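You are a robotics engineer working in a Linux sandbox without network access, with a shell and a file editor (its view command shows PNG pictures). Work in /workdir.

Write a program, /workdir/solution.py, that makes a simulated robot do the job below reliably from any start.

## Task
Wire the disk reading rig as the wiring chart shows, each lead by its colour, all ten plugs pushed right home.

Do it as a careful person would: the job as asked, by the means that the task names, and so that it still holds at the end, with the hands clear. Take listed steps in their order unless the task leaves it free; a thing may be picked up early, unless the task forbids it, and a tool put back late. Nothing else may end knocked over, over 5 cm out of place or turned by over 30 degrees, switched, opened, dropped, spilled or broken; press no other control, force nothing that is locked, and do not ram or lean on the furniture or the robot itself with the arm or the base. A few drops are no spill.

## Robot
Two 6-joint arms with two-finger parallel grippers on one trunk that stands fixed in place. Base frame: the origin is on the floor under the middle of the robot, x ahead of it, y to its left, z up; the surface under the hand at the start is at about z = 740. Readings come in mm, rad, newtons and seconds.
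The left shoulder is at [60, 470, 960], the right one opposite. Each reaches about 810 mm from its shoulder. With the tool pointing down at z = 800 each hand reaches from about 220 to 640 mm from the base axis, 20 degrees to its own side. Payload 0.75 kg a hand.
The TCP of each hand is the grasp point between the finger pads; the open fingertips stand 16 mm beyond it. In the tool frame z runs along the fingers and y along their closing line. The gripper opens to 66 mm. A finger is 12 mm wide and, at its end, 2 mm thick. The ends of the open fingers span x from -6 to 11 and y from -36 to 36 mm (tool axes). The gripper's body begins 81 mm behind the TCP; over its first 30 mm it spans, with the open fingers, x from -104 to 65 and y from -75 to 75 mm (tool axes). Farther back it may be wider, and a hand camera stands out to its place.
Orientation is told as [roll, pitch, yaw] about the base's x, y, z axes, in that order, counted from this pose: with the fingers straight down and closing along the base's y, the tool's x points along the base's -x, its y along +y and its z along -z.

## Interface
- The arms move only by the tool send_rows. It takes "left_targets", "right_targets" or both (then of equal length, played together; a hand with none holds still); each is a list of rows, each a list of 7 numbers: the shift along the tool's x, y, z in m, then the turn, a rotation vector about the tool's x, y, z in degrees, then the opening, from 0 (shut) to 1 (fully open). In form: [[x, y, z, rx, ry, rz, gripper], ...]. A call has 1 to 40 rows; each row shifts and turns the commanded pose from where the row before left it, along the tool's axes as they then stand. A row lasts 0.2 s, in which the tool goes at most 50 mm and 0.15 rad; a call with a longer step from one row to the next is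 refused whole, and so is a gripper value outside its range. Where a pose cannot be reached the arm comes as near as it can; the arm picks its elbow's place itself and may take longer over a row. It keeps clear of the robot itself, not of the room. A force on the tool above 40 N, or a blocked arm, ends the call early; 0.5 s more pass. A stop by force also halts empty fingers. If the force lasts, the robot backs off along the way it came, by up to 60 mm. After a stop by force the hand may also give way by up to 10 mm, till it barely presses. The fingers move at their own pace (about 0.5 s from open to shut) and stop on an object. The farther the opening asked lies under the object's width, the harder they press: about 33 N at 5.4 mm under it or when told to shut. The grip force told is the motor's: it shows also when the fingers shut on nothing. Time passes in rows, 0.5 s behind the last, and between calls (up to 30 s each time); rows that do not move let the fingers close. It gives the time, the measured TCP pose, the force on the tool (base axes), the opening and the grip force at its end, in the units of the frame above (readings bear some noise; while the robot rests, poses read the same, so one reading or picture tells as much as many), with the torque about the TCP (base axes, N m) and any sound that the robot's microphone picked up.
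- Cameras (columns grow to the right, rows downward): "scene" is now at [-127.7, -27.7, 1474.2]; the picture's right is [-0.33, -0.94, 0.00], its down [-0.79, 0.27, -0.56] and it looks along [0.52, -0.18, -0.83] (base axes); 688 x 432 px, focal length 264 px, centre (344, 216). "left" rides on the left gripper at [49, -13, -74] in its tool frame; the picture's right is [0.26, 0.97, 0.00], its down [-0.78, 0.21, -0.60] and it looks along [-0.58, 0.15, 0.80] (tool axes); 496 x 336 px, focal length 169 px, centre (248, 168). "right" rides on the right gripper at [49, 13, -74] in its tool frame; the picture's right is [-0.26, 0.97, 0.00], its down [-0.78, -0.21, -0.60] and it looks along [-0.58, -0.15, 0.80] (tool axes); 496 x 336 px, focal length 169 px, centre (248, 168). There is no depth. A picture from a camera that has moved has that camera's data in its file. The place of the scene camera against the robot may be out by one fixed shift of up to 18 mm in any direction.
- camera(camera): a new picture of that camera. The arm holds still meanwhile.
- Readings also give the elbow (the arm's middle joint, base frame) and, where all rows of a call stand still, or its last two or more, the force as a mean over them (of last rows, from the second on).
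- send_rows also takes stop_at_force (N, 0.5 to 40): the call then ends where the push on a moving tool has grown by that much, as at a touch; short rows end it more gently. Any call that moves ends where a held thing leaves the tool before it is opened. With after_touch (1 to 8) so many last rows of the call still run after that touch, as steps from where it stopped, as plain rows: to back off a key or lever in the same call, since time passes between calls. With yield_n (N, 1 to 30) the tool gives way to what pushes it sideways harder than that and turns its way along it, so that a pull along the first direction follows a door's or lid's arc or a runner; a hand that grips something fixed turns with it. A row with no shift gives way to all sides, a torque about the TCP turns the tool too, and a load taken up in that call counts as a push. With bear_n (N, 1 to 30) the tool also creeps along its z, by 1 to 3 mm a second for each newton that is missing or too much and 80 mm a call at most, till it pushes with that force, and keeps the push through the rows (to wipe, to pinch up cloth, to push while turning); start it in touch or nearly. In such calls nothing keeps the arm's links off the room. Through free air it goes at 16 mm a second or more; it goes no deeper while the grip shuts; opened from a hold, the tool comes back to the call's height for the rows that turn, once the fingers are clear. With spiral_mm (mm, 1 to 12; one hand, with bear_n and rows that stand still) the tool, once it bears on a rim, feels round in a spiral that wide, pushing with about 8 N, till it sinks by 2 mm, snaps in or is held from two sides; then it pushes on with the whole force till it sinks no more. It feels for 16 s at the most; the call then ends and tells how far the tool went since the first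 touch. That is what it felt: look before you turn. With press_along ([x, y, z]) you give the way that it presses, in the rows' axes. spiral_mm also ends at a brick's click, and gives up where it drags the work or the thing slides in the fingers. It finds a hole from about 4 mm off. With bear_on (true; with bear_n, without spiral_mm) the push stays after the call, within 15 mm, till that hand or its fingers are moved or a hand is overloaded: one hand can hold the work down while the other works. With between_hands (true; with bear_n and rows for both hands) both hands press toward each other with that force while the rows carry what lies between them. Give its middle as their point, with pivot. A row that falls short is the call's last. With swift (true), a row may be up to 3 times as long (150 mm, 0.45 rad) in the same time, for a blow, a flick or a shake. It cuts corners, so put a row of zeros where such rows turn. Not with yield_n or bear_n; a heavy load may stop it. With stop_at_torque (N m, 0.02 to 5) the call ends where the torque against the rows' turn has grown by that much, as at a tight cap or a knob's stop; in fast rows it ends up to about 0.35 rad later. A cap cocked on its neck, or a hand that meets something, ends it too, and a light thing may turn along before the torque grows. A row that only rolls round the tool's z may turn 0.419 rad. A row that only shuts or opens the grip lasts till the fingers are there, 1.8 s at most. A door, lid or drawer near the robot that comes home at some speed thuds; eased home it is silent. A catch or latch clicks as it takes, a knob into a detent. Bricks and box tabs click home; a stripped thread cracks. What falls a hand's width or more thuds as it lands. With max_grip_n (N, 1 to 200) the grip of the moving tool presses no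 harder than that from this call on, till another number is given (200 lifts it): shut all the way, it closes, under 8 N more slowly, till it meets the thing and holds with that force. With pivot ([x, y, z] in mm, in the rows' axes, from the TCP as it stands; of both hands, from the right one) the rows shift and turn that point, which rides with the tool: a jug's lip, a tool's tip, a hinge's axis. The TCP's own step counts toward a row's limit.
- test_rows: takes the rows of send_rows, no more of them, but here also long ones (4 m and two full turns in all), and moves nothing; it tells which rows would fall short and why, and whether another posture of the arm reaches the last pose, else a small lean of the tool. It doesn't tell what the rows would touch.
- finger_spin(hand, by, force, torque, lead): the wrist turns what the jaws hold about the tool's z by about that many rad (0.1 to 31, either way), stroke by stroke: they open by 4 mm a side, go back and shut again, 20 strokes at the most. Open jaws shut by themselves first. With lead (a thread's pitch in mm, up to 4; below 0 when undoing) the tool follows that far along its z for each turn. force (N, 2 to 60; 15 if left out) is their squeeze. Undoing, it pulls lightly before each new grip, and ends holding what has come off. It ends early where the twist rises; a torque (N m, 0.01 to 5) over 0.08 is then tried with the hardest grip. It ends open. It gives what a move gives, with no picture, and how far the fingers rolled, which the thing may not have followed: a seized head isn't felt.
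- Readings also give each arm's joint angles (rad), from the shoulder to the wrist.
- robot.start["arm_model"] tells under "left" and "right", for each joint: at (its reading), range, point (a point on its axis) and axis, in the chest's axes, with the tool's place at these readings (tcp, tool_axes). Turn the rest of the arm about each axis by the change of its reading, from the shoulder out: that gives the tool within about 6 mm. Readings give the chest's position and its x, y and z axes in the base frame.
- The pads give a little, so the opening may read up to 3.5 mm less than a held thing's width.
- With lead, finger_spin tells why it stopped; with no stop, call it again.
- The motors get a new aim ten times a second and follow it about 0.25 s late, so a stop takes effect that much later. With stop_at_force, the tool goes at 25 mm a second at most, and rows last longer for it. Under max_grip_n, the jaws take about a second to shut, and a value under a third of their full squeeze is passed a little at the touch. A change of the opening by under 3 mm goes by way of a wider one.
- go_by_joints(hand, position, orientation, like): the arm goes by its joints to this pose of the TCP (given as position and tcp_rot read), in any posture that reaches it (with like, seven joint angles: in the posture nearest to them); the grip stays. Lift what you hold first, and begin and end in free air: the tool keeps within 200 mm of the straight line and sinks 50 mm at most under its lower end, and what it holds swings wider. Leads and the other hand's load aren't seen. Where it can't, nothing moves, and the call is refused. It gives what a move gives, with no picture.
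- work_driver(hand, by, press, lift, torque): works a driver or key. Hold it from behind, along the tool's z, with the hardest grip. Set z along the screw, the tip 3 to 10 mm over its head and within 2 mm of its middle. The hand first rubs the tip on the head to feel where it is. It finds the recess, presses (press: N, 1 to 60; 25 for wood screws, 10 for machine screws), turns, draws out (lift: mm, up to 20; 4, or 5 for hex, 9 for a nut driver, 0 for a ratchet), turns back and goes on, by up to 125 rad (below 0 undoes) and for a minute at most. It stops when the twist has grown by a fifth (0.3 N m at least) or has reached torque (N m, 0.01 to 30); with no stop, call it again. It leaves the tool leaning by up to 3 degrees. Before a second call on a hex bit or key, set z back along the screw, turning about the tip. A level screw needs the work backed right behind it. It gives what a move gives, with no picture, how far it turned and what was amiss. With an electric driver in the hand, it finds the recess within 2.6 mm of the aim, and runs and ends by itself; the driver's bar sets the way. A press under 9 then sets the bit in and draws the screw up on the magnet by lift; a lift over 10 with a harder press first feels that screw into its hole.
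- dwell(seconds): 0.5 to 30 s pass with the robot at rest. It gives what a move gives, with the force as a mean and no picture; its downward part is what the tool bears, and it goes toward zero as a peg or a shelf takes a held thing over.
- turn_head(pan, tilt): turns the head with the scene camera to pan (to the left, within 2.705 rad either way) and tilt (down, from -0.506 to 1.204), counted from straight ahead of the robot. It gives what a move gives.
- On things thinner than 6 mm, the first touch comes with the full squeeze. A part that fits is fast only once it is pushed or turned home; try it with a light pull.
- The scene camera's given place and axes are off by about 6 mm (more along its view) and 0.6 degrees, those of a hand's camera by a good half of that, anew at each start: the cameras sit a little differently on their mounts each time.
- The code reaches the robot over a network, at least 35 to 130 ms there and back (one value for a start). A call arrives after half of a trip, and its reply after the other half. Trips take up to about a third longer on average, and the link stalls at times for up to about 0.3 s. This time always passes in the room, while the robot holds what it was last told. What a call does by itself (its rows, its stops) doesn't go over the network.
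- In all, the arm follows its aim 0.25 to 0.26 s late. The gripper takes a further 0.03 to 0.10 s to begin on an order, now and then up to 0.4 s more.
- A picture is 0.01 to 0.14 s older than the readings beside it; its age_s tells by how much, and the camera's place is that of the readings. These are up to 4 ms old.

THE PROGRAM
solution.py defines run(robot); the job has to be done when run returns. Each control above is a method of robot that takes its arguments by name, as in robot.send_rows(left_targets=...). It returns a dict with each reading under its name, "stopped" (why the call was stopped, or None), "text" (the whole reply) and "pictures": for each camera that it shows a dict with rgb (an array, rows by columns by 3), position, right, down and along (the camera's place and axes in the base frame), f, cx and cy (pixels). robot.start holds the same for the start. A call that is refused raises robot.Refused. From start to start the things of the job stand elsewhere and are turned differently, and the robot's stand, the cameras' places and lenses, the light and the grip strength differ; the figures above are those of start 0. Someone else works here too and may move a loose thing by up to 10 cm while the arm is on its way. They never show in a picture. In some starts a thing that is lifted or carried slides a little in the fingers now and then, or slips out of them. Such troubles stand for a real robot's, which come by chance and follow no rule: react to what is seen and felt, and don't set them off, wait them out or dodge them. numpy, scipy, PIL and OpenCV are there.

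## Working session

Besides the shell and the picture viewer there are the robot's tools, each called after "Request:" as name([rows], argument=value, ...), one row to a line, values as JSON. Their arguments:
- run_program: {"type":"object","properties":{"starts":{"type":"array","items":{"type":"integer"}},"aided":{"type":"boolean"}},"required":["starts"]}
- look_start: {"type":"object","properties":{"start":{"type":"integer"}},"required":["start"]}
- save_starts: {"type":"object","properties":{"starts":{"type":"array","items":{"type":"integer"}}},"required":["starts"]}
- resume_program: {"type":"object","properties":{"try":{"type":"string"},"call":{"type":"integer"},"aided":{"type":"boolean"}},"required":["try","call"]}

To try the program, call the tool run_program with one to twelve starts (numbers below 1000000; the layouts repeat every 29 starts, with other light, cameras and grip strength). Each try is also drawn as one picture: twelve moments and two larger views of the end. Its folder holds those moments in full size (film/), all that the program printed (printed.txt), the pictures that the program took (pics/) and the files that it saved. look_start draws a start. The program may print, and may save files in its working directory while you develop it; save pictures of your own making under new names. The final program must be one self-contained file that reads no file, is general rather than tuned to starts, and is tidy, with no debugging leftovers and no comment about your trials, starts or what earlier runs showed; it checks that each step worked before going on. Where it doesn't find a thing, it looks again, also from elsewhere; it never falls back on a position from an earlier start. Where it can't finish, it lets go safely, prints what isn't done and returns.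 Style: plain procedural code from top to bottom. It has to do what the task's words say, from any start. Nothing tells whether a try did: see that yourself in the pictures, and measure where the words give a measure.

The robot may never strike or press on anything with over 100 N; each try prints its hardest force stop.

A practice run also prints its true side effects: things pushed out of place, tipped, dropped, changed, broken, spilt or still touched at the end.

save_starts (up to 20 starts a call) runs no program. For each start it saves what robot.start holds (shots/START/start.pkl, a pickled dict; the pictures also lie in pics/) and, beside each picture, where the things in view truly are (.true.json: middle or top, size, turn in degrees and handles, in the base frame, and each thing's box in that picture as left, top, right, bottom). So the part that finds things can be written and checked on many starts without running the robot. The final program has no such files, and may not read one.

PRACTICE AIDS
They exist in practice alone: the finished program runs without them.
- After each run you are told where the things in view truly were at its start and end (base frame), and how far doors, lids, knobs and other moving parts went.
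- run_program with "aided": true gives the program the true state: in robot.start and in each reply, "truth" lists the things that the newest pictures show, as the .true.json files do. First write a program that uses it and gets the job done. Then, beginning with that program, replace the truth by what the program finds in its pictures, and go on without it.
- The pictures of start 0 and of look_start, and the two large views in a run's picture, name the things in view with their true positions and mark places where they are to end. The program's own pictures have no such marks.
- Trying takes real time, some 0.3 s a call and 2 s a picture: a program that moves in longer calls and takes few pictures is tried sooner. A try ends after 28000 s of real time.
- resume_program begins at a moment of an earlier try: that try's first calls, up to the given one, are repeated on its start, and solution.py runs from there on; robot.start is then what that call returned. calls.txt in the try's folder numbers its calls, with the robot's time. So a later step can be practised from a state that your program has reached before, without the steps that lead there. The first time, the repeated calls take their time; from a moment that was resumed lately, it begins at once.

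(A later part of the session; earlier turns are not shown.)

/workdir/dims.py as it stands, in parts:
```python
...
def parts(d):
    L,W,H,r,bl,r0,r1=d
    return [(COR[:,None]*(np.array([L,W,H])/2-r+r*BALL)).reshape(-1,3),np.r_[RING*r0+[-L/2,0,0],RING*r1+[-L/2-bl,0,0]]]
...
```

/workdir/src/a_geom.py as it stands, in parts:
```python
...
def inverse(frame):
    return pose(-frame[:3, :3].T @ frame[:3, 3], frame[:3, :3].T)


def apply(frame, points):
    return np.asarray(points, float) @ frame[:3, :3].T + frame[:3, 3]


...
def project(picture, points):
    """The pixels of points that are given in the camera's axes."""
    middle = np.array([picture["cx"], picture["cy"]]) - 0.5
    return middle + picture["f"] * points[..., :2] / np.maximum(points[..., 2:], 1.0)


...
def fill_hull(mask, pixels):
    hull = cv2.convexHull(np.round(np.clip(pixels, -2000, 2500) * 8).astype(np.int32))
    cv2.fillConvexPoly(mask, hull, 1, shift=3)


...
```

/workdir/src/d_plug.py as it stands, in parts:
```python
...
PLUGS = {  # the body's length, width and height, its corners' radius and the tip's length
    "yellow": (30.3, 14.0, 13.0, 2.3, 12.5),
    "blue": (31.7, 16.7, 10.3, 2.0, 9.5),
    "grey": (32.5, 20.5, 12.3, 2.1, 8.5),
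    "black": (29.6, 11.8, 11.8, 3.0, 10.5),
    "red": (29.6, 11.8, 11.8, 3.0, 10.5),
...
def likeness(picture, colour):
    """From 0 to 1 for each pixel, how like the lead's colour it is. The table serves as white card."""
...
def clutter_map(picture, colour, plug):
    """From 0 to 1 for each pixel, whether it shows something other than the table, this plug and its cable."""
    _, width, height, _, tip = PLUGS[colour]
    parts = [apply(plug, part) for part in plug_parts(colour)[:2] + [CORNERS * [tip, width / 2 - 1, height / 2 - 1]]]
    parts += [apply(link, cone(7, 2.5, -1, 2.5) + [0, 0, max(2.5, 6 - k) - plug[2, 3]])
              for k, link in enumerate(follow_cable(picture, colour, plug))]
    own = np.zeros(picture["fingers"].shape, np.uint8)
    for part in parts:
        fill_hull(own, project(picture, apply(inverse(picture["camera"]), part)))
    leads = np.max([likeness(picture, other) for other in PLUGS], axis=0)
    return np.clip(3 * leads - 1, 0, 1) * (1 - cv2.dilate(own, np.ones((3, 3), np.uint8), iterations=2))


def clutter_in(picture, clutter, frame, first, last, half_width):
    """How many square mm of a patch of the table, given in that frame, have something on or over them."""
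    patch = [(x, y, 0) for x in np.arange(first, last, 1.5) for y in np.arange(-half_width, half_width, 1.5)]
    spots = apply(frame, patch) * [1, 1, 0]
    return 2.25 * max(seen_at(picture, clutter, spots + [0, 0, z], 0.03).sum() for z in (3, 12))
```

View /workdir/v/a.png

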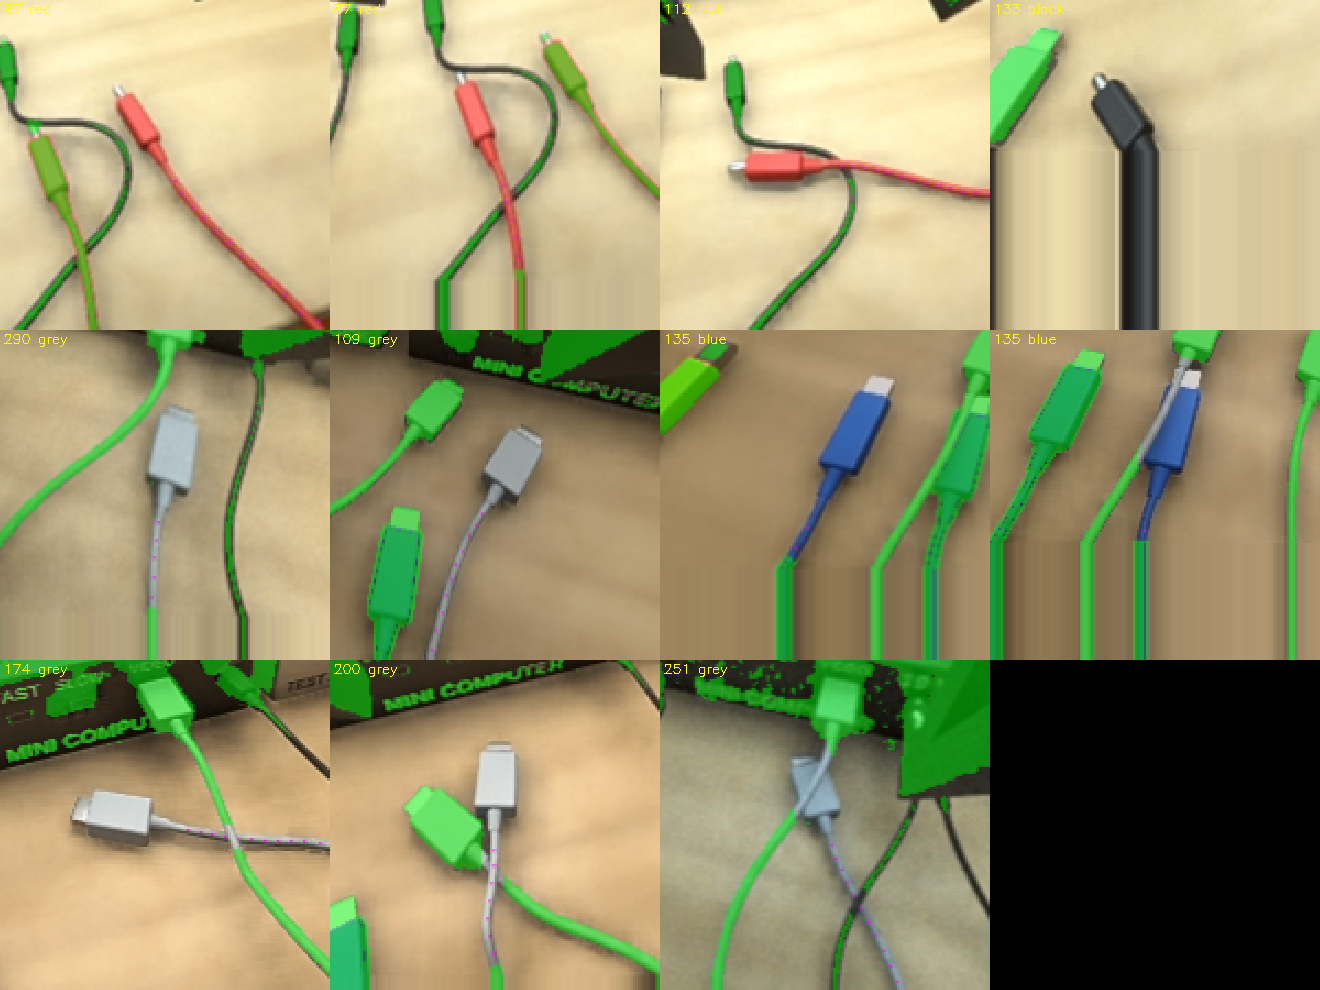

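```bash
cd /workdir && python3 - <<'E'
s=open('src/d_plug.py').read()
a=s.index('    own = np.zeros(picture["fingers"]');b=s.index('def clutter_in')
s=s[:a]+'''    body, own = np.zeros((2, *picture["fingers"].shape), np.uint8)
    for mask, part in [(body, parts[0])] + [(own, part) for part in parts]:
        fill_hull(mask, project(picture, apply(inverse(picture["camera"]), part)))
    likes = {other: likeness(picture, other) for other in PLUGS}
    dark_lines = cv2.morphologyEx(picture["tones"][..., 1], cv2.MORPH_BLACKHAT, np.ones((9, 9), np.uint8))
    beside = np.maximum(3 * np.max(list(likes.values()), axis=0) - 1, 5 * dark_lines - 2)
    alike = ("grey", "black") if colour in ("grey", "black") else (colour,)
    on_top = 3 * (np.max([like for other, like in likes.items() if other not in alike], axis=0) - likes[colour]) - 1
    edge = np.ones((5, 5), np.uint8)
    return np.clip(beside * (1 - cv2.dilate(own, edge)) + on_top * cv2.erode(body, edge), 0, 1)


'''+s[b:]
open('src/d_plug.py','w').write(s)
E
python3 t.py
```

```text
010_start18 87 red [-158. -198.   11.] [[22, 2], [33, 7], [48, 10]] [0, 0, 0, 0, 0, 0, 0, 0, 1, 4, 6, 7, 16, 45, 96]
010_start18 87 red [-169. -147.   12.] [[34, 22], [34, 22], [34, 22]] [37, 42, 28, 17, 10]
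010_start18 112 red [-170. -139.   78.] [[61, 50], [62, 50], [61, 50]] [16, 16, 15, 0, 0, 0, 0, 0, 0, 0, 0, 0, 0, 10, 31]
010_start18 133 black [-95. -76.  40.] [[1, 1], [3, 1], [5, 3]] []
010_start18 290 grey [-52. -51.  -5.] [[84, 30], [76, 25], [84, 30]] [1, 0, 0, 3, 11]
010_start9 109 grey [-42.  24. -22.] [[0, 0], [0, 0], [0, 0]] [1, 0, 0, 0, 0, 0, 2, 7, 9, 13]
010_start9 135 blue [-111.  130.    5.] [[0, 0], [0, 0], [0, 0]] [8, 17]
010_start9 135 blue [-106.   80.    6.] [[55, 55], [57, 57], [61, 61]] [6]
010_start9 174 grey [-48.  20.  63.] [[0, 0], [0, 0], [0, 0]] [0, 18, 62, 62, 60, 19, 0, 0, 0, 0, 0, 0, 0, 23, 78]
010_start9 200 grey [-47.  -2. -16.] [[0, 0], [0, 0], [0, 0]] [117, 93, 80, 39, 13, 4, 11]
009_start5 251 grey [-35. -26.  25.] [[55, 44], [47, 39], [55, 44]] [2, 0, 9, 30, 38, 36, 16, 2, 0, 0, 0, 0, 1, 5]
red0 red0 red0 red0 red0 red0 red0 red0 red0 bla0 bla0 bla0 bla0 bla0 bla0 gre0 bla0 bla0 gre0 gre0 gre0 gre0 gre0 gre0 gre0 blu0 blu0 blu0 blu0 blu0 blu0 blu0 yel0 yel0 yel0 yel0 red0 red0 red0 bla0 bla0 bla0 bla0 gre40 blu0 blu0 yel0 yel0 yel0 red0 red0 red0 bla0 bla0 bla0 bla0 bla0 bla141 gre0 gre11 gre47 blu0 blu0 yel0 yel0
```

```bash
cd /workdir && wc -l src/*.py lib/*.py && cat src/a_geom.py src/b_finger.py
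```

```text
  114 src/a_geom.py
   71 src/b_finger.py
  196 src/c_rig.py
  222 src/d_plug.py
  192 src/f_arm.py
   77 src/g_setup.py
  506 src/h_job.py
   15 lib/base0.py
   27 lib/coarse.py
   23 lib/dev.py
   41 lib/font0.py
   24 lib/kin0.py
   17 lib/mont.py
   19 lib/plot.py
   80 lib/trace.py
 1624 total
from types import SimpleNamespace

import cv2
import numpy as np
from scipy.spatial.transform import Rotation

TABLE_Z = 740.0
HANDS = ("left", "right")
SIDE = {"left": 1, "right": -1}


# ---------------------------------------------------------------- geometry
# A pose is a 4 x 4 matrix in mm. A camera's axes are right, down and along.

def turn(vector):
    return cv2.Rodrigues(np.asarray(vector, float))[0]


def turn_vector(matrix):
    return Rotation.from_matrix(matrix[:3, :3]).as_rotvec()


def pose(place=(0, 0, 0), axes=np.eye(3)):
    result = np.eye(4)
    result[:3, :3], result[:3, 3] = axes, place
    return result


def nudge(six):
    return pose(six[:3], turn(six[3:]))


def inverse(frame):
    return pose(-frame[:3, :3].T @ frame[:3, 3], frame[:3, :3].T)


def apply(frame, points):
    return np.asarray(points, float) @ frame[:3, :3].T + frame[:3, 3]


def unit(vectors):
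    return vectors / (np.linalg.norm(vectors, axis=-1, keepdims=True) + 1e-9)


def given_camera(picture):
    axes = np.array([picture["right"], picture["down"], picture["along"]]).T
    return pose(picture["position"], Rotation.from_matrix(axes).as_matrix())


def project(picture, points):
    """The pixels of points that are given in the camera's axes."""
    middle = np.array([picture["cx"], picture["cy"]]) - 0.5
    return middle + picture["f"] * points[..., :2] / np.maximum(points[..., 2:], 1.0)


def sample(image, pixels):
    """An image's values at pixels of any array shape."""
    flat = np.clip(pixels, -9, 9999).reshape(-1, 2).astype(np.float32)
    grid = np.pad(flat, ((0, -len(flat) % 256 + 256), (0, 0))).reshape(-1, 256, 2)
    values = cv2.remap(image, grid, None, cv2.INTER_LINEAR, borderMode=cv2.BORDER_REPLICATE)
    return values.reshape(-1, *image.shape[2:])[:len(flat)].reshape(pixels.shape[:-1] + image.shape[2:])


def blur(image, sigma):
    return cv2.GaussianBlur(image.astype(np.float32), (0, 0), sigma)


def grey(picture):
    return picture["rgb"].astype(np.float32) @ np.float32([0.4, 0.4, 0.2])


def in_picture(picture, pixels, margin=2):
    size = np.array(picture["rgb"].shape[1::-1])
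    return np.all((pixels > margin) & (pixels < size - 1 - margin), axis=-1)


def fill_hull(mask, pixels):
    hull = cv2.convexHull(np.round(np.clip(pixels, -2000, 2500) * 8).astype(np.int32))
    cv2.fillConvexPoly(mask, hull, 1, shift=3)


def peak_offsets(scores, steps):
    """Where each row of scores peaks, between the steps, and how high."""
    rows = np.arange(len(scores))
    best = scores[:, 1:-1].argmax(1) + 1
    low, top, high = scores[rows, best - 1], scores[rows, best], scores[rows, best + 1]
    part = np.clip(0.5 * (high - low) / np.maximum(2 * top - low - high, 1e-6), -1, 1)
    return steps[best] + part * (steps[1] - steps[0]), top


def slopes(residuals, state):
    now = residuals(state)
    return now, np.array([(residuals(state + d) - now) / 1e-4 for d in 1e-4 * np.eye(len(state))]).T


def robust_step(residuals, state, weights, scale, prior):
    """One robust least squares step; prior is the precision of a belief that the state is zero.

    Gives the new state and its precision.
    """
    now, slope = slopes(residuals, state)
    step = np.zeros(len(state))
    for width in (6, 3, 1.5, 1, 1):
        w = weights / (1 + ((now + slope @ step) / (2 * scale * width)) ** 2) ** 2 / scale ** 2
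        precision = slope.T * w @ slope + prior
        step = np.linalg.solve(precision, -prior @ state - slope.T * w @ now)
    return state + step, precision


def within(*spreads):
    """The precision for these spreads: three in mm, then three in degrees."""
    return np.diag(1.0 / np.r_[spreads[:3], np.radians(spreads[3:])] ** 2)


# ---------------------------------------------------------------- the fingers in a hand's picture
# Points of the finger on the tool's +y side, with y counted from the finger's tip.

KNUCKLE = [(21.6, -43.0), (22.9, -46.0), (23.1, -50.0), (21.7, -53.7), (19.6, -56.5), (17.4, -58.0)]
FINGER_PARTS = [
    [(5.2, 0, 16), (-5.2, 0, 16), (14.7, 6, -37), (14.7, 26, -37), (-31, 7.5, -54), (-27, 7.5, -59), (-24, 27, -58)],
    [(x, y, z) for x, z in KNUCKLE + [(14.7, -37), (10, -58)] for y in (7, 26.6)],
    [(x, y, z) for x in (-22, 15.3) for y in (7.5, 27) for z in (-58, -84)],
]
# Edges with the darker side on their left as the camera sees that finger.
FINGER_EDGES = [
    [(5.5, 0.85, 14.2), (11.68, 17.77, -20.0)],
    [(-28.2, 6.75, -46.4), (-5.7, 0.1, 14.7)],
    [(-4.0, 0.0, 16.1), (4.0, 0.0, 15.9)],
    [(-19.6, 6.7, -52.5), (-3.6, 2.5, -6.9)],
    [(x, 26.6, z) for x, z in KNUCKLE[1:]],
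    [(15.3, 26.7, -59.5), (14.95, 27.05, -68.5)],
]


def on_finger(points, side, width):
    return (np.array(points, float) + [0, width / 2, 0]) * [1, side, 1]


def finger_mask(picture, mount, width, margin):
    mask = np.zeros(picture["rgb"].shape[:2], np.uint8)
    parts = [on_finger(part, side, width) for side in (-1, 1) for part in FINGER_PARTS]
    parts.append([(x, y, -80.0) for x in (-100, 25) for y in (-70, 70)])
    for part in parts:
        fill_hull(mask, project(picture, apply(inverse(mount), part)))
    return cv2.dilate(mask, np.ones((2 * margin + 1,) * 2, np.uint8))


def fit_mount(shots, nominal):
    """The camera's pose on the tool from (picture, opening) pairs, and the share of edges that fit."""
    starts, ends = [np.concatenate([np.array(e)[cut] for e in FINGER_EDGES]) for cut in (np.s_[:-1], np.s_[1:])]
    counts = np.clip(np.linalg.norm(ends - starts, axis=1) / 2, 2, 14).astype(int)
    line = np.concatenate([np.linspace(a, b, 2 * n + 1)[1::2] for a, b, n in zip(starts, ends, counts)])
    ahead = np.repeat(unit(ends - starts), counts, axis=0)
    points = np.array([[np.concatenate([on_finger(line + k * side * ahead, side, width) for side in (-1, 1)])
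                        for _, width in shots] for k in (0, 0.2)])
    first = shots[0][0]

    def outline(state):
        here, there = project(first, apply(inverse(nominal @ nudge(state)), points))
        return here, unit(there - here) @ [[0, -1], [1, 0]]

    def contrast(images, pixels, normals, reach):
        return np.array([(sample(image, p + reach * n) - sample(image, p - reach * n)) * in_picture(first, p)
                         for image, p, n in zip(images, pixels, normals)])

    logs = [np.log(grey(picture) + 15) for picture, _ in shots]
    state = np.zeros(6)
    for span, step, sigma in ((15, 1.5, 3.0), (2, 0.5, 1.5)):
        images = [blur(image, sigma) for image in logs]
        ticks = np.arange(-span, span + 0.1, step)
        tries = [state + [x, y, z, 0, 0, 0] for x in ticks for y in ticks for z in ticks * 1.3]
        state = max(tries, key=lambda s: np.clip(contrast(images, *outline(s), sigma), -0.3, 0.5).sum())
    images = [blur(grey(picture), 0.7) for picture, _ in shots]
    for reach in (4, 3, 2, 2):
        pixels, normals = outline(state)
        steps = np.arange(-reach, reach + 0.1, 0.5)
        scores = contrast(images, pixels[:, :, None] + steps[:, None] * normals[:, :, None], normals[:, :, None], 0.8)
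        offsets, heights = peak_offsets(scores.reshape(-1, len(steps)), steps)
        weights = np.clip(heights / 15, 0, 1) ** 2
        state, _ = robust_step(lambda s: ((outline(s)[0] - pixels) * normals).sum(-1).ravel() - offsets,
                               state, weights / 12, 0.4, within(8, 8, 8, 0.3, 0.3, 0.3))
    fits = (abs(offsets) < 1) & (weights > 0.3)
    return nominal @ nudge(state), fits[in_picture(first, pixels).ravel()].mean()
```

```bash
cd /workdir && cat src/d_plug.py
```

```text
# ---------------------------------------------------------------- plugs in a picture
# A plug's frame: the origin is where the metal tip leaves the body, x runs along the tip and z up.

PLUGS = {  # the body's length, width and height, its corners' radius and the tip's length
    "yellow": (30.3, 14.0, 13.0, 2.3, 12.5),
    "blue": (31.7, 16.7, 10.3, 2.0, 9.5),
    "grey": (32.5, 20.5, 12.3, 2.1, 8.5),
    "black": (29.6, 11.8, 11.8, 3.0, 10.5),
    "red": (29.6, 11.8, 11.8, 3.0, 10.5),
}
CABLE = 4.0
LEAD_AREA = np.array([(-330, -450), (-3, 372)])  # the corners of the table's part in front of the devices
CORNERS = np.array([(x, y, z) for x in (-1, 1) for y in (-1, 1) for z in (-1, 1)])
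OCTANT = unit(np.array([(x, y, 3 - x - y) for x in range(4) for y in range(4 - x)], float))
RING = np.array([(0, np.cos(a), np.sin(a)) for a in np.arange(16) * np.pi / 8])


def cone(x0, radius0, x1, radius1):
    return np.r_[RING * radius0 + [x0, 0, 0], RING * radius1 + [x1, 0, 0]]


def plug_parts(colour):
    """Points whose hulls are the body, the boot and the start of the cable."""
    length, width, height, radius, _ = PLUGS[colour]
    body = CORNERS[:, None] * (np.array([length, width, height]) / 2 - radius + radius * OCTANT)
    return [body.reshape(-1, 3) - [length / 2, 0, 0], cone(-length, 3.9, -length - 13, 2.3),
            cone(-length - 13, 2, -length - 24, 2)]


def on_level(picture, pixels, height):
    """Where the lines of sight through these pixels come down to that height."""
    camera = picture["camera"]
    flat = (pixels + 0.5 - np.array([picture["cx"], picture["cy"]])) / picture["f"]
    rays = flat @ camera[:3, :2].T + camera[:3, 2]
    return camera[:3, 3] + rays * (height - camera[2, 3]) / np.minimum(rays[..., 2:], -1e-3)


def likeness(picture, colour):
    """From 0 to 1 for each pixel, how like the lead's colour it is. The table serves as white card."""
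    if "tones" not in picture:
        logs = np.log(blur(picture["rgb"], 0.6) + 10)
        spots = on_level(picture, np.indices(logs.shape[:2])[::-1].transpose(1, 2, 0), 0)
        table = (abs(spots[..., 0] + 130) < 120) & (abs(spots[..., 1]) < 350) & (picture["fingers"] == 0)
        wood = np.median(logs[table], axis=0) if table.sum() > 500 else np.log([200, 170, 120])
        picture["tones"] = (logs - wood).astype(np.float32)
    r, g, b = np.moveaxis(picture["tones"], -1, 0)
    tests = {
        "yellow": [(g - b - 0.3) / 0.5, (0.6 - r + g) / 0.3],
        "blue": [(b - r - 0.85) / 0.4],
        "grey": [(b - r - 0.12) / 0.2, (1.05 - b + r) / 0.25, (g + 1.0) / 0.3, (0.15 - r + g) / 0.1],
        "black": [(-r - 0.55) / 0.35, (-b - 0.1) / 0.3, (0.5 - r + g) / 0.2, (0.5 - g + b) / 0.2],
        "red": [(r - g - 0.25) / 0.4],
        "wood": [(0.25 - abs(r - g)) / 0.1, (0.3 - abs(b - r)) / 0.15, (g + 1.1) / 0.3],
    }
    like = np.clip(np.min(tests[colour], axis=0), 0, 1)
    if colour == "black":  # the fingers and the faces are as dark, but brown or green
        like *= 0.5 + 0.5 * np.clip(np.minimum((b - r - 0.12) / 0.15, (0.28 + r + b - 2 * g) / 0.14), 0, 1)
    return like


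def outline_points(picture, plug, parts):
    """Points of the plug, in its own frame, that lie on its outline, and their normals in the picture."""
    pixels = [project(picture, apply(inverse(picture["camera"]) @ plug, part)).astype(np.float32) for part in parts]
    hulls = [cv2.convexHull(p, returnPoints=False)[:, 0] for p in pixels]
    found = []
    for own, other in ((0, 1), (1, 0)):
        loop = np.r_[hulls[own], hulls[own][0]]
        sides = np.diff(pixels[own][loop], axis=0)
        run = np.r_[0, np.cumsum(np.linalg.norm(sides, axis=1))]
        for at in np.arange(0, run[-1], max(1.0, run[-1] / 110)):
            k = np.searchsorted(run, at, "right") - 1
            share = (at - run[k]) / (run[k + 1] - run[k])
            point = parts[own][loop[k]] * (1 - share) + parts[own][loop[k + 1]] * share
            pixel = (pixels[own][loop[k]] + share * sides[k]).tolist()
            covered = cv2.pointPolygonTest(pixels[other][hulls[other]], pixel, True) > -1.5
            if not covered and point[0] > parts[1][:, 0].min() + 1:
                found.append([*point, sides[k, 1], -sides[k, 0], 0.4 if own else 1])
    found = np.reshape(found, (-1, 6))
    return found[:, :3], unit(found[:, 3:5]), found[:, 5]


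def behind_fingers(picture, points):
    """Which of these points the fingers hide from the picture's camera."""
    if "tool" not in picture:
        return np.zeros(len(points), bool)
    ends, eye = apply(inverse(picture["tool"]), points), (inverse(picture["tool"]) @ picture["camera"])[:3, 3]
    x, y, z = (ends + np.linspace(0.02, 0.6, 30)[:, None, None] * (eye - ends)).T
    rise = 16.5 - z
    inside = (rise > 0) & (x > -6 - 0.37 * rise) & (x < 6 + 0.18 * rise) & (abs(y) > picture["width"] / 2 + 0.11 * rise)
    masked = sample(picture["fingers"], project(picture, apply(inverse(picture["camera"]), points))) > 0
    return np.where(np.linalg.norm(ends - [0, 0, 16], axis=1) < 36, inside.any(1), masked)


def fit_plug(picture, colour, plug, prior, reaches=(4, 2.5, 2)):
    """Fit a plug's outline to the picture, from a pose near it, with the prior in the plug's axes.

    Gives the pose, the share of the outline that is in view and the share of that which fits.
    """
    parts, like, image = plug_parts(colour), likeness(picture, colour), blur(picture["rgb"], 0.6)
    to_camera = inverse(picture["camera"])
    middle = pose((-PLUGS[colour][0] / 2, 0, 0))
    state = np.zeros(6)

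    def placed(s):
        return plug @ middle @ nudge(s) @ inverse(middle)

    for reach in reaches:
        points, normals, worth = outline_points(picture, placed(state), parts)
        pixels = project(picture, apply(to_camera @ placed(state), points))
        seen = in_picture(picture, pixels, 3) & ~behind_fingers(picture, apply(placed(state), points))
        if seen.sum() < 8:
            return plug, 0.0, 0.0
        steps = np.arange(-reach, reach + 0.1, 0.5)
        across = normals[:, None]
        line = pixels[:, None] + steps[:, None] * across
        change = np.linalg.norm(sample(image, line + 0.7 * across) - sample(image, line - 0.7 * across), axis=-1)
        border = sample(like, line - 1.4 * across) - sample(like, line + 1.4 * across)
        offsets, heights = peak_offsets(change * np.clip(border / 0.4, 0, 1), steps)
        weights = np.clip(heights / (6 if colour == "black" else 12), 0, 1) * seen
        state, _ = robust_step(
            lambda s: ((project(picture, apply(to_camera @ placed(s), points)) - pixels) * normals).sum(1) - offsets,
            state, weights * worth / 8, max(0.3, reach / 7), prior)
    fits = (abs(offsets) < 1.2) & (weights > 0.4)
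    return placed(state), np.average(seen, weights=worth), np.average(fits, weights=worth * seen)


def lying_plugs(picture, colour, reach=330):
    """The plugs of a colour that lie on the table in view: (pose, quality) pairs, the best first."""
    length, width, height, _, tip = PLUGS[colour]
    camera, cell, half = picture["camera"], 1.5, 40
    ticks = np.arange(-reach, reach, cell)
    ground = np.stack(np.meshgrid(ticks + camera[0, 3], ticks + camera[1, 3], height / 2), -1)[:, :, 0]
    pixels = project(picture, apply(inverse(camera), ground))
    seen = in_picture(picture, pixels) & (sample(picture["fingers"], pixels) == 0) & (ground[..., 0] < -3)
    seen &= apply(inverse(camera), ground)[..., 2] > 20
    like = sample(likeness(picture, colour), pixels) * seen
    votes = np.pad((2 * like - 1) * seen, 2 * half).astype(np.float32)
    thick = blur(like, 4 / cell)
    thick[blur(sample(likeness(picture, "wood"), pixels) * seen, 10) < 0.2 * blur(seen, 10)] = 0
    thick[np.linalg.norm(ground - camera[:3, 3], axis=-1) > 3.5 * camera[2, 3]] = 0
    thick[np.any((ground[..., :2] < LEAD_AREA[0]) | (ground[..., :2] > LEAD_AREA[1]), axis=-1)] = 0
    parts = [part + [length / 2, 0, 0] for part in plug_parts(colour)]
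    metal = CORNERS * [tip / 2, width / 2 - 2, 2.5] + [(length + tip) / 2, 0, 0]
    found = []
    for _ in range(14):
        row, column = np.unravel_index(thick.argmax(), thick.shape)
        if thick[row, column] < 0.55:
            break
        cv2.circle(thick, (int(column), int(row)), int(16 / cell), 0, -1)
        around = votes[row + half - 8:row + 3 * half + 9, column + half - 8:column + 3 * half + 9]
        best = (0.0, None)
        for yaw in np.radians(np.arange(0, 360, 8)):
            there = pose(ground[row, column], turn((0, 0, yaw)))
            masks = np.zeros((4, 2 * half + 1, 2 * half + 1), np.uint8)
            for mask, part in zip(masks, parts + [metal]):
                rays = apply(there, part) - camera[:3, 3]
                spots = camera[:3, 3] + rays * (height / 2 - camera[2, 3]) / rays[:, 2:]
                fill_hull(mask, (spots - there[:3, 3])[:, :2] / cell + half)
            tail = (masks[1] | masks[2]) > masks[0]
            rim = cv2.dilate(masks.max(0), np.ones((7, 7), np.uint8)) > masks[:4 if colour == "grey" else 3].max(0)
            stamp = 0.4 * masks[0] / masks[0].sum() + 0.15 * tail / max(tail.sum(), 1) - 0.45 * rim / rim.sum()
            _, score, _, at = cv2.minMaxLoc(cv2.matchTemplate(around, stamp.astype(np.float32), cv2.TM_CCORR))
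            score *= 1 if np.cos(yaw) > -0.2 else 0.85  # plugs seldom point away from the devices
            if score > best[0]:
                best = (score, pose((*(np.array(at) - 8) * cell, 0)) @ there @ pose((length / 2, 0, 0)))
        if best[0] > 0.4:
            plug, in_view, fitting = fit_plug(picture, colour, best[1], within(4, 4, 0.3, 1, 1, 8))
            found.append((plug, min(1, in_view / 0.8) * fitting * best[0]))
    kept = []
    for plug, quality in sorted(found, key=lambda pair: -pair[1]):
        middles = [apply(p, (-length / 2, 0, 0)) for p in [plug] + [other for other, _ in kept]]
        if quality > 0.2 and all(np.linalg.norm(m - middles[0]) > 11 for m in middles[1:]):
            kept.append((plug, quality))
    return kept


def seen_at(picture, image, points, unseen):
    """An image's values at points over the table, or the given value where the picture doesn't show the table."""
    pixels = project(picture, apply(inverse(picture["camera"]), points))
    seen = in_picture(picture, pixels) & (sample(picture["fingers"], pixels) == 0)
    return np.where(seen & (on_level(picture, pixels, 0)[..., 0] < -6), sample(image, pixels), unseen)


def follow_cable(picture, colour, plug):
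    """Poses 6 mm apart along a lying plug's cable, each with its x pointing toward the plug."""
    like = blur(likeness(picture, colour), 1)
    links = [plug @ pose((-PLUGS[colour][0] - 13, 0, 0))]
    for k in range(15):
        ahead = [(-x, 0, max(2.5, 6 - k) - plug[2, 3]) for x in (4, 6, 8, 11)]
        bends = [(links[-1] @ pose(axes=turn((0, 0, bend))), bend ** 2 / 3) for bend in np.linspace(-0.6, 0.6, 25)]
        scores = [seen_at(picture, like, apply(link, ahead), 0).mean() - cost for link, cost in bends]
        if max(scores) < 0.3:
            break
        links.append(bends[np.argmax(scores)][0] @ pose((-6, 0, 0)))
    return links[1:]


def clutter_map(picture, colour, plug):
    """From 0 to 1 for each pixel, whether it shows something other than the table, this plug and its cable."""
    _, width, height, _, tip = PLUGS[colour]
    parts = [apply(plug, part) for part in plug_parts(colour)[:2] + [CORNERS * [tip, width / 2 - 1, height / 2 - 1]]]
    parts += [apply(link, cone(7, 2.5, -1, 2.5) + [0, 0, max(2.5, 6 - k) - plug[2, 3]])
              for k, link in enumerate(follow_cable(picture, colour, plug))]
    body, own = np.zeros((2, *picture["fingers"].shape), np.uint8)
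    for mask, part in [(body, parts[0])] + [(own, part) for part in parts]:
        fill_hull(mask, project(picture, apply(inverse(picture["camera"]), part)))
    likes = {other: likeness(picture, other) for other in PLUGS}
    dark_lines = cv2.morphologyEx(picture["tones"][..., 1], cv2.MORPH_BLACKHAT, np.ones((9, 9), np.uint8))
    beside = np.maximum(3 * np.max(list(likes.values()), axis=0) - 1, 5 * dark_lines - 2)
    alike = ("grey", "black") if colour in ("grey", "black") else (colour,)
    on_top = 3 * (np.max([like for other, like in likes.items() if other not in alike], axis=0) - likes[colour]) - 1
    edge = np.ones((5, 5), np.uint8)
    return np.clip(beside * (1 - cv2.dilate(own, edge)) + on_top * cv2.erode(body, edge), 0, 1)


def clutter_in(picture, clutter, frame, first, last, half_width):
    """How many square mm of a patch of the table, given in that frame, have something on or over them."""
    patch = [(x, y, 0) for x in np.arange(first, last, 1.5) for y in np.arange(-half_width, half_width, 1.5)]
    spots = apply(frame, patch) * [1, 1, 0]
    return 2.25 * max(seen_at(picture, clutter, spots + [0, 0, z], 0.03).sum() for z in (3, 12))
```

```bash
cd /workdir && cat src/f_arm.py src/g_setup.py
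```

```text
# ---------------------------------------------------------------- the arms
# "read" poses are the motors' in the base frame; "true" poses are the tool's in the rig's frame.

DOWN = np.diag([-1.0, 1.0, -1.0])
JOINTS = [0, 1, 3, 4, 5, 6]
FULL_OPENING = 66.0
# How far each joint's aim has to lead it against its friction, going down and going up.
LEADS = np.array([(-3, 3), (-25, 13), (-9, 8), (-3, 3), (-4, 4), (-3, 3)]) / 1000
LOCAL_ERROR = np.r_[1.5, 1.5, 1.5, np.radians([0.6, 0.6, 0.6])]


def leaning(tilt):
    """The tool's axes with the fingers leaning forward by so many degrees."""
    return turn((0, -np.radians(tilt), 0)) @ DOWN


def new_arm(robot, name):
    model = robot.start["arm_model"][name]
    chest = np.array(robot.start["chest position"], float)
    arm = SimpleNamespace(
        robot=robot, name=name, opening=FULL_OPENING, rig=None, heard="", parked=False,
        zero=np.array(model["at"])[JOINTS], limits=np.array(model["range"])[JOINTS],
        points=np.array(model["point"])[JOINTS] + chest, axes=unit(np.array(model["axis"], float)[JOINTS]),
        tool=pose(model["tcp"] + chest, Rotation.from_matrix(np.array(model["tool_axes"]).T).as_matrix()),
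        error=np.zeros(54),
        doubt=np.diag(np.r_[LOCAL_ERROR, 20, 20, 5, 0.003, 0.003, 0.03, 3, 3, 3, 0.04, 0.04, 0.04,
                            np.full(36, 0.012)] ** 2))
    take_reading(arm, robot.start)
    arm.aim, arm.fixed_at = pose(arm.read[:3, 3], DOWN), arm.joints
    arm.mount = inverse(arm.read) @ given_camera(robot.start["pictures"][name])
    return arm


def forward(arm, joints):
    """The read pose at these joint angles, and its Jacobian."""
    frame, axes, points = np.eye(4), [], []
    for axis, point, angle in zip(arm.axes, arm.points, joints - arm.zero):
        axes.append(frame[:3, :3] @ axis)
        points.append(apply(frame, point))
        rotation = turn(axis * angle)
        frame = frame @ pose(point - rotation @ point, rotation)
    tool = frame @ arm.tool
    return tool, np.r_[np.cross(axes, tool[:3, 3] - points).T, np.transpose(axes)]


def difference(goal, start):
    return np.r_[goal[:3, 3] - start[:3, 3], turn_vector(goal[:3, :3] @ start[:3, :3].T)]


def solve_joints(arm, goal, joints):
    """Joint angles near the given ones for a read pose, or None where it is out of reach."""
    for _ in range(40):
        tool, jacobian = forward(arm, joints)
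        step = np.linalg.lstsq(jacobian, difference(goal, tool), rcond=None)[0]
        joints = joints + step * min(1, 0.4 / (abs(step).max() + 1e-12))
        joints[2] = max(joints[2], 0.05)
        if abs(step).max() < 1e-6:
            return joints
    return None


def take_reading(arm, reply):
    axes = Rotation.from_euler("xyz", reply[arm.name + "_tcp_rot"]).as_matrix() @ DOWN
    arm.read = pose(reply[arm.name + "_position"], axes)
    told = np.array(reply[arm.name + "_joint angles"])[JOINTS]
    exact = solve_joints(arm, arm.read, told)
    arm.joints = told if exact is None else exact
    arm.width = reply[arm.name + "_grip_width"]
    arm.force = np.array(reply[arm.name + "_ft_force"], float)
    arm.heard += str(reply.get("heard") or "")


def error_terms(arm, joints):
    """The matrix that turns an arm's error values into the step from its read pose to its true one.

    They are: a part that fades as the arm moves, the rig's misplacement, an offset that rides with
    the tool, and joint errors that vary with the posture.
    """
    tool, jacobian = forward(arm, joints)
    tool = inverse(arm.rig) @ tool
    misplaced = np.eye(6)
    misplaced[:3, 3:] = np.cross(np.eye(3), tool[:3, 3]).T
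    jacobian = np.kron(np.eye(2), arm.rig[:3, :3].T) @ jacobian
    posture = np.r_[1, 2 * (tool[2, :3] - [-0.5, 0, -0.87]), joints[1] - 0.5, joints[3] + 0.5]
    return np.c_[np.eye(6), misplaced, np.kron(np.eye(2), tool[:3, :3]), np.kron(posture, jacobian)]


def true_pose(arm):
    return shifted(inverse(arm.rig) @ arm.read, error_terms(arm, arm.joints) @ arm.error)


def joints_for(arm, goal):
    """The joint readings at which the tool truly stands at the goal, the wrist bent its usual way, or None."""
    wrist = apply(arm.rig @ goal, (0, 0, -200)) - arm.points[1]
    waist = np.arctan2(-SIDE[arm.name] * wrist[1], wrist[0])
    joints = np.array([waist, 0.6, 1.2, 0, 1.3, waist])
    for _ in range(3):
        joints = solve_joints(arm, arm.rig @ shifted(goal, -error_terms(arm, joints) @ arm.error), joints)
        if joints is None:
            return None
        if joints[4] < 0:
            joints[3:] = joints[3] + np.pi, -joints[4], joints[5] + np.pi
        joints = (joints + np.pi) % (2 * np.pi) - np.pi
    return joints if np.all((joints > arm.limits[:, 0] + 0.05) & (joints < arm.limits[:, 1] - 0.05)) else None


def path(arm, start, goal, speed):
    """Read poses one row apart between two sets of joint angles, at that many mm a second.

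    The tool goes straight, and turns as evenly moving joints would turn it.
    """
    way = difference(forward(arm, goal)[0], arm.aim)
    length = max(np.linalg.norm(way[:3]), 300 * np.linalg.norm(way[3:]))
    shares = np.linspace(0, 1, int(max(length / (0.2 * speed), np.linalg.norm(goal - start) / 0.17)) + 2)
    while True:
        aims = [pose(arm.aim[:3, 3] + s * way[:3], forward(arm, start + s * (goal - start))[0][:3, :3]) for s in shares]
        if all(np.linalg.norm(difference(a, b)[3:]) < 0.14 for a, b in zip(aims, aims[1:])):
            return aims[1:]
        shares = np.linspace(0, 1, len(shares) + 1)


def send(arm, aims, **options):
    """Lead the arm's aim through read poses. False if the robot stopped on the way."""
    for first in range(0, len(aims), 40):
        part = aims[first:first + 40]
        steps = [inverse(before) @ aim for before, aim in zip([arm.aim] + part, part)]
        rows = [[*(step[:3, 3] / 1000).tolist(), *np.degrees(turn_vector(step)).tolist(), arm.opening / FULL_OPENING]
                for step in steps]
        reply = arm.robot.send_rows(**{arm.name + "_targets": rows}, **options)
        take_reading(arm, reply)
        arm.aim = part[-1]
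        if reply["stopped"] or "out of reach" in reply["text"]:
            arm.aim = arm.read
            return False
    return True


def drive(arm, joints, speed):
    """Bring the joints to these readings, aiming beyond them by what their friction takes.

    Rows are steps from the robot's aim, which is not told. Where the joints come to rest corrects
    the belief about it.
    """
    start = solve_joints(arm, arm.aim, arm.joints)
    if start is None:
        start, arm.aim = arm.joints, forward(arm, arm.joints)[0]
    moving = abs(joints - arm.joints) > 0.001
    aimed = np.where(moving, joints + np.where(joints < arm.joints, *LEADS.T), start)
    aims = path(arm, start, aimed, speed)
    went = send(arm, aims + aims[-1:])
    if went and np.linalg.norm(arm.force) < 12:
        short = (joints - arm.joints) * moving
        arm.aim = forward(arm, aimed - short + 0.5 * np.clip(short, -0.015, 0.015))[0]
    return went


def travel(arm, goal, speed=150):
    joints = joints_for(arm, goal)
    return joints is not None and drive(arm, joints, speed)


def set_opening(arm, opening):
    arm.opening = float(opening)
    return send(arm, [arm.aim] * 3)


def snap(robot, camera):
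    return robot.camera(camera=camera)["pictures"][camera]


def look(arm):
    """A hand's picture with its camera's true pose. Lettering in it refines the arm's error values."""
    picture = snap(arm.robot, arm.name)
    picture["fingers"] = finger_mask(picture, arm.mount, arm.width, 2)
    keep = np.ones(len(arm.error))
    keep[:6] = np.exp(-0.01 - np.linalg.norm(arm.joints - arm.fixed_at) / 0.6)
    arm.error, arm.doubt, arm.fixed_at = arm.error * keep, arm.doubt * np.outer(keep, keep), arm.joints
    arm.doubt[:6, :6] += np.diag(LOCAL_ERROR ** 2 * (1 - keep[:6] ** 2))
    terms = error_terms(arm, arm.joints)
    spread = terms @ arm.doubt @ terms.T
    prior = np.linalg.inv(spread)
    reach = 2 * np.sqrt(np.trace(spread[:3, :3]) + true_pose(arm)[0, 3] ** 2 * np.trace(spread[4:, 4:]))
    fit = fit_to_faces(picture, true_pose(arm), arm.mount, picture["fingers"], prior, reach)
    if fit:
        gain = arm.doubt @ terms.T @ prior
        arm.error = arm.error + gain @ fit[0]
        arm.doubt = arm.doubt - gain @ (spread - np.linalg.inv(fit[1])) @ gain.T
        arm.doubt = (arm.doubt + arm.doubt.T) / 2
    picture.update(located=bool(fit), tool=true_pose(arm), camera=true_pose(arm) @ arm.mount, width=arm.width)
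    return picture


# ---------------------------------------------------------------- getting ready

class GiveUp(Exception):
    """Something that the whole job depends on has failed."""


def park(arm, tilt=60):
    """Take the hand up and out to its own side."""
    goal = pose((400, 330 * SIDE[arm.name], TABLE_Z + 310), leaning(tilt))
    joints = solve_joints(arm, goal, np.array([0.7, -0.3, 2.2, -1.0, 0.7, 1.4]))
    arm.parked = drive(arm, joints, 220) or drive(arm, joints, 120)


def calibrate_camera(arm):
    """Find how the hand's camera truly sits on the tool from the fingers in its pictures."""
    fits = []
    for tilt in (60, 75, 35):
        shots = []
        arm.opening = 50
        park(arm, tilt)
        for opening in (50, 12):
            set_opening(arm, opening)
            shots.append((snap(arm.robot, arm.name), arm.width))
        fits.append(fit_mount(shots, arm.mount))
        if fits[-1][1] > 0.65:
            break
    arm.mount, share = max(fits, key=lambda fit: fit[1])
    return share > 0.4


def locate_rig(robot, arms):
    """Find the row of devices with the scene camera, turning the head where it isn't seen."""
    for pan, tilt in ((0.0, 0.9), (0.4, 0.75), (-0.4, 0.75)):
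        robot.turn_head(pan=pan, tilt=tilt)
        rig, match = find_rig(snap(robot, "scene"))
        if match > 0.55:
            for arm in arms:
                arm.rig = rig
            return True
    return False


def get_ready(robot, arms):
    if not all([calibrate_camera(arm) for arm in arms]):
        raise GiveUp("a hand's camera doesn't show its fingers")
    if not locate_rig(robot, arms):
        raise GiveUp("the row of devices isn't to be seen")


def call_in(arms, arm):
    """Make this the arm at work: the other one parks, and this one gets its bearings on the rig."""
    for other in arms:
        if other is not arm:
            withdraw(other)
    if not arm.parked:
        return True
    arm.parked, arm.opening = False, FULL_OPENING
    for x, y, z, tilt in ((-110, 190, 150, 30), (-90, 110, 120, 25), (-130, 250, 120, 15)):
        if travel(arm, pose((x, y * SIDE[arm.name], z), leaning(tilt)), 220) and look(arm)["located"]:
            return True
    park(arm)
    return False


def rise(arm, height):
    """Take the hand straight up to that height, and a little back where it stands close to the faces."""
    tool = true_pose(arm)
    if tool[2, 3] < height - 5:
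        travel(arm, pose((np.clip(-50 - tool[0, 3], -25, 0), 0, height - tool[2, 3])) @ tool, 100)


def withdraw(arm):
    if not arm.parked:
        rise(arm, 160)
        park(arm)
```

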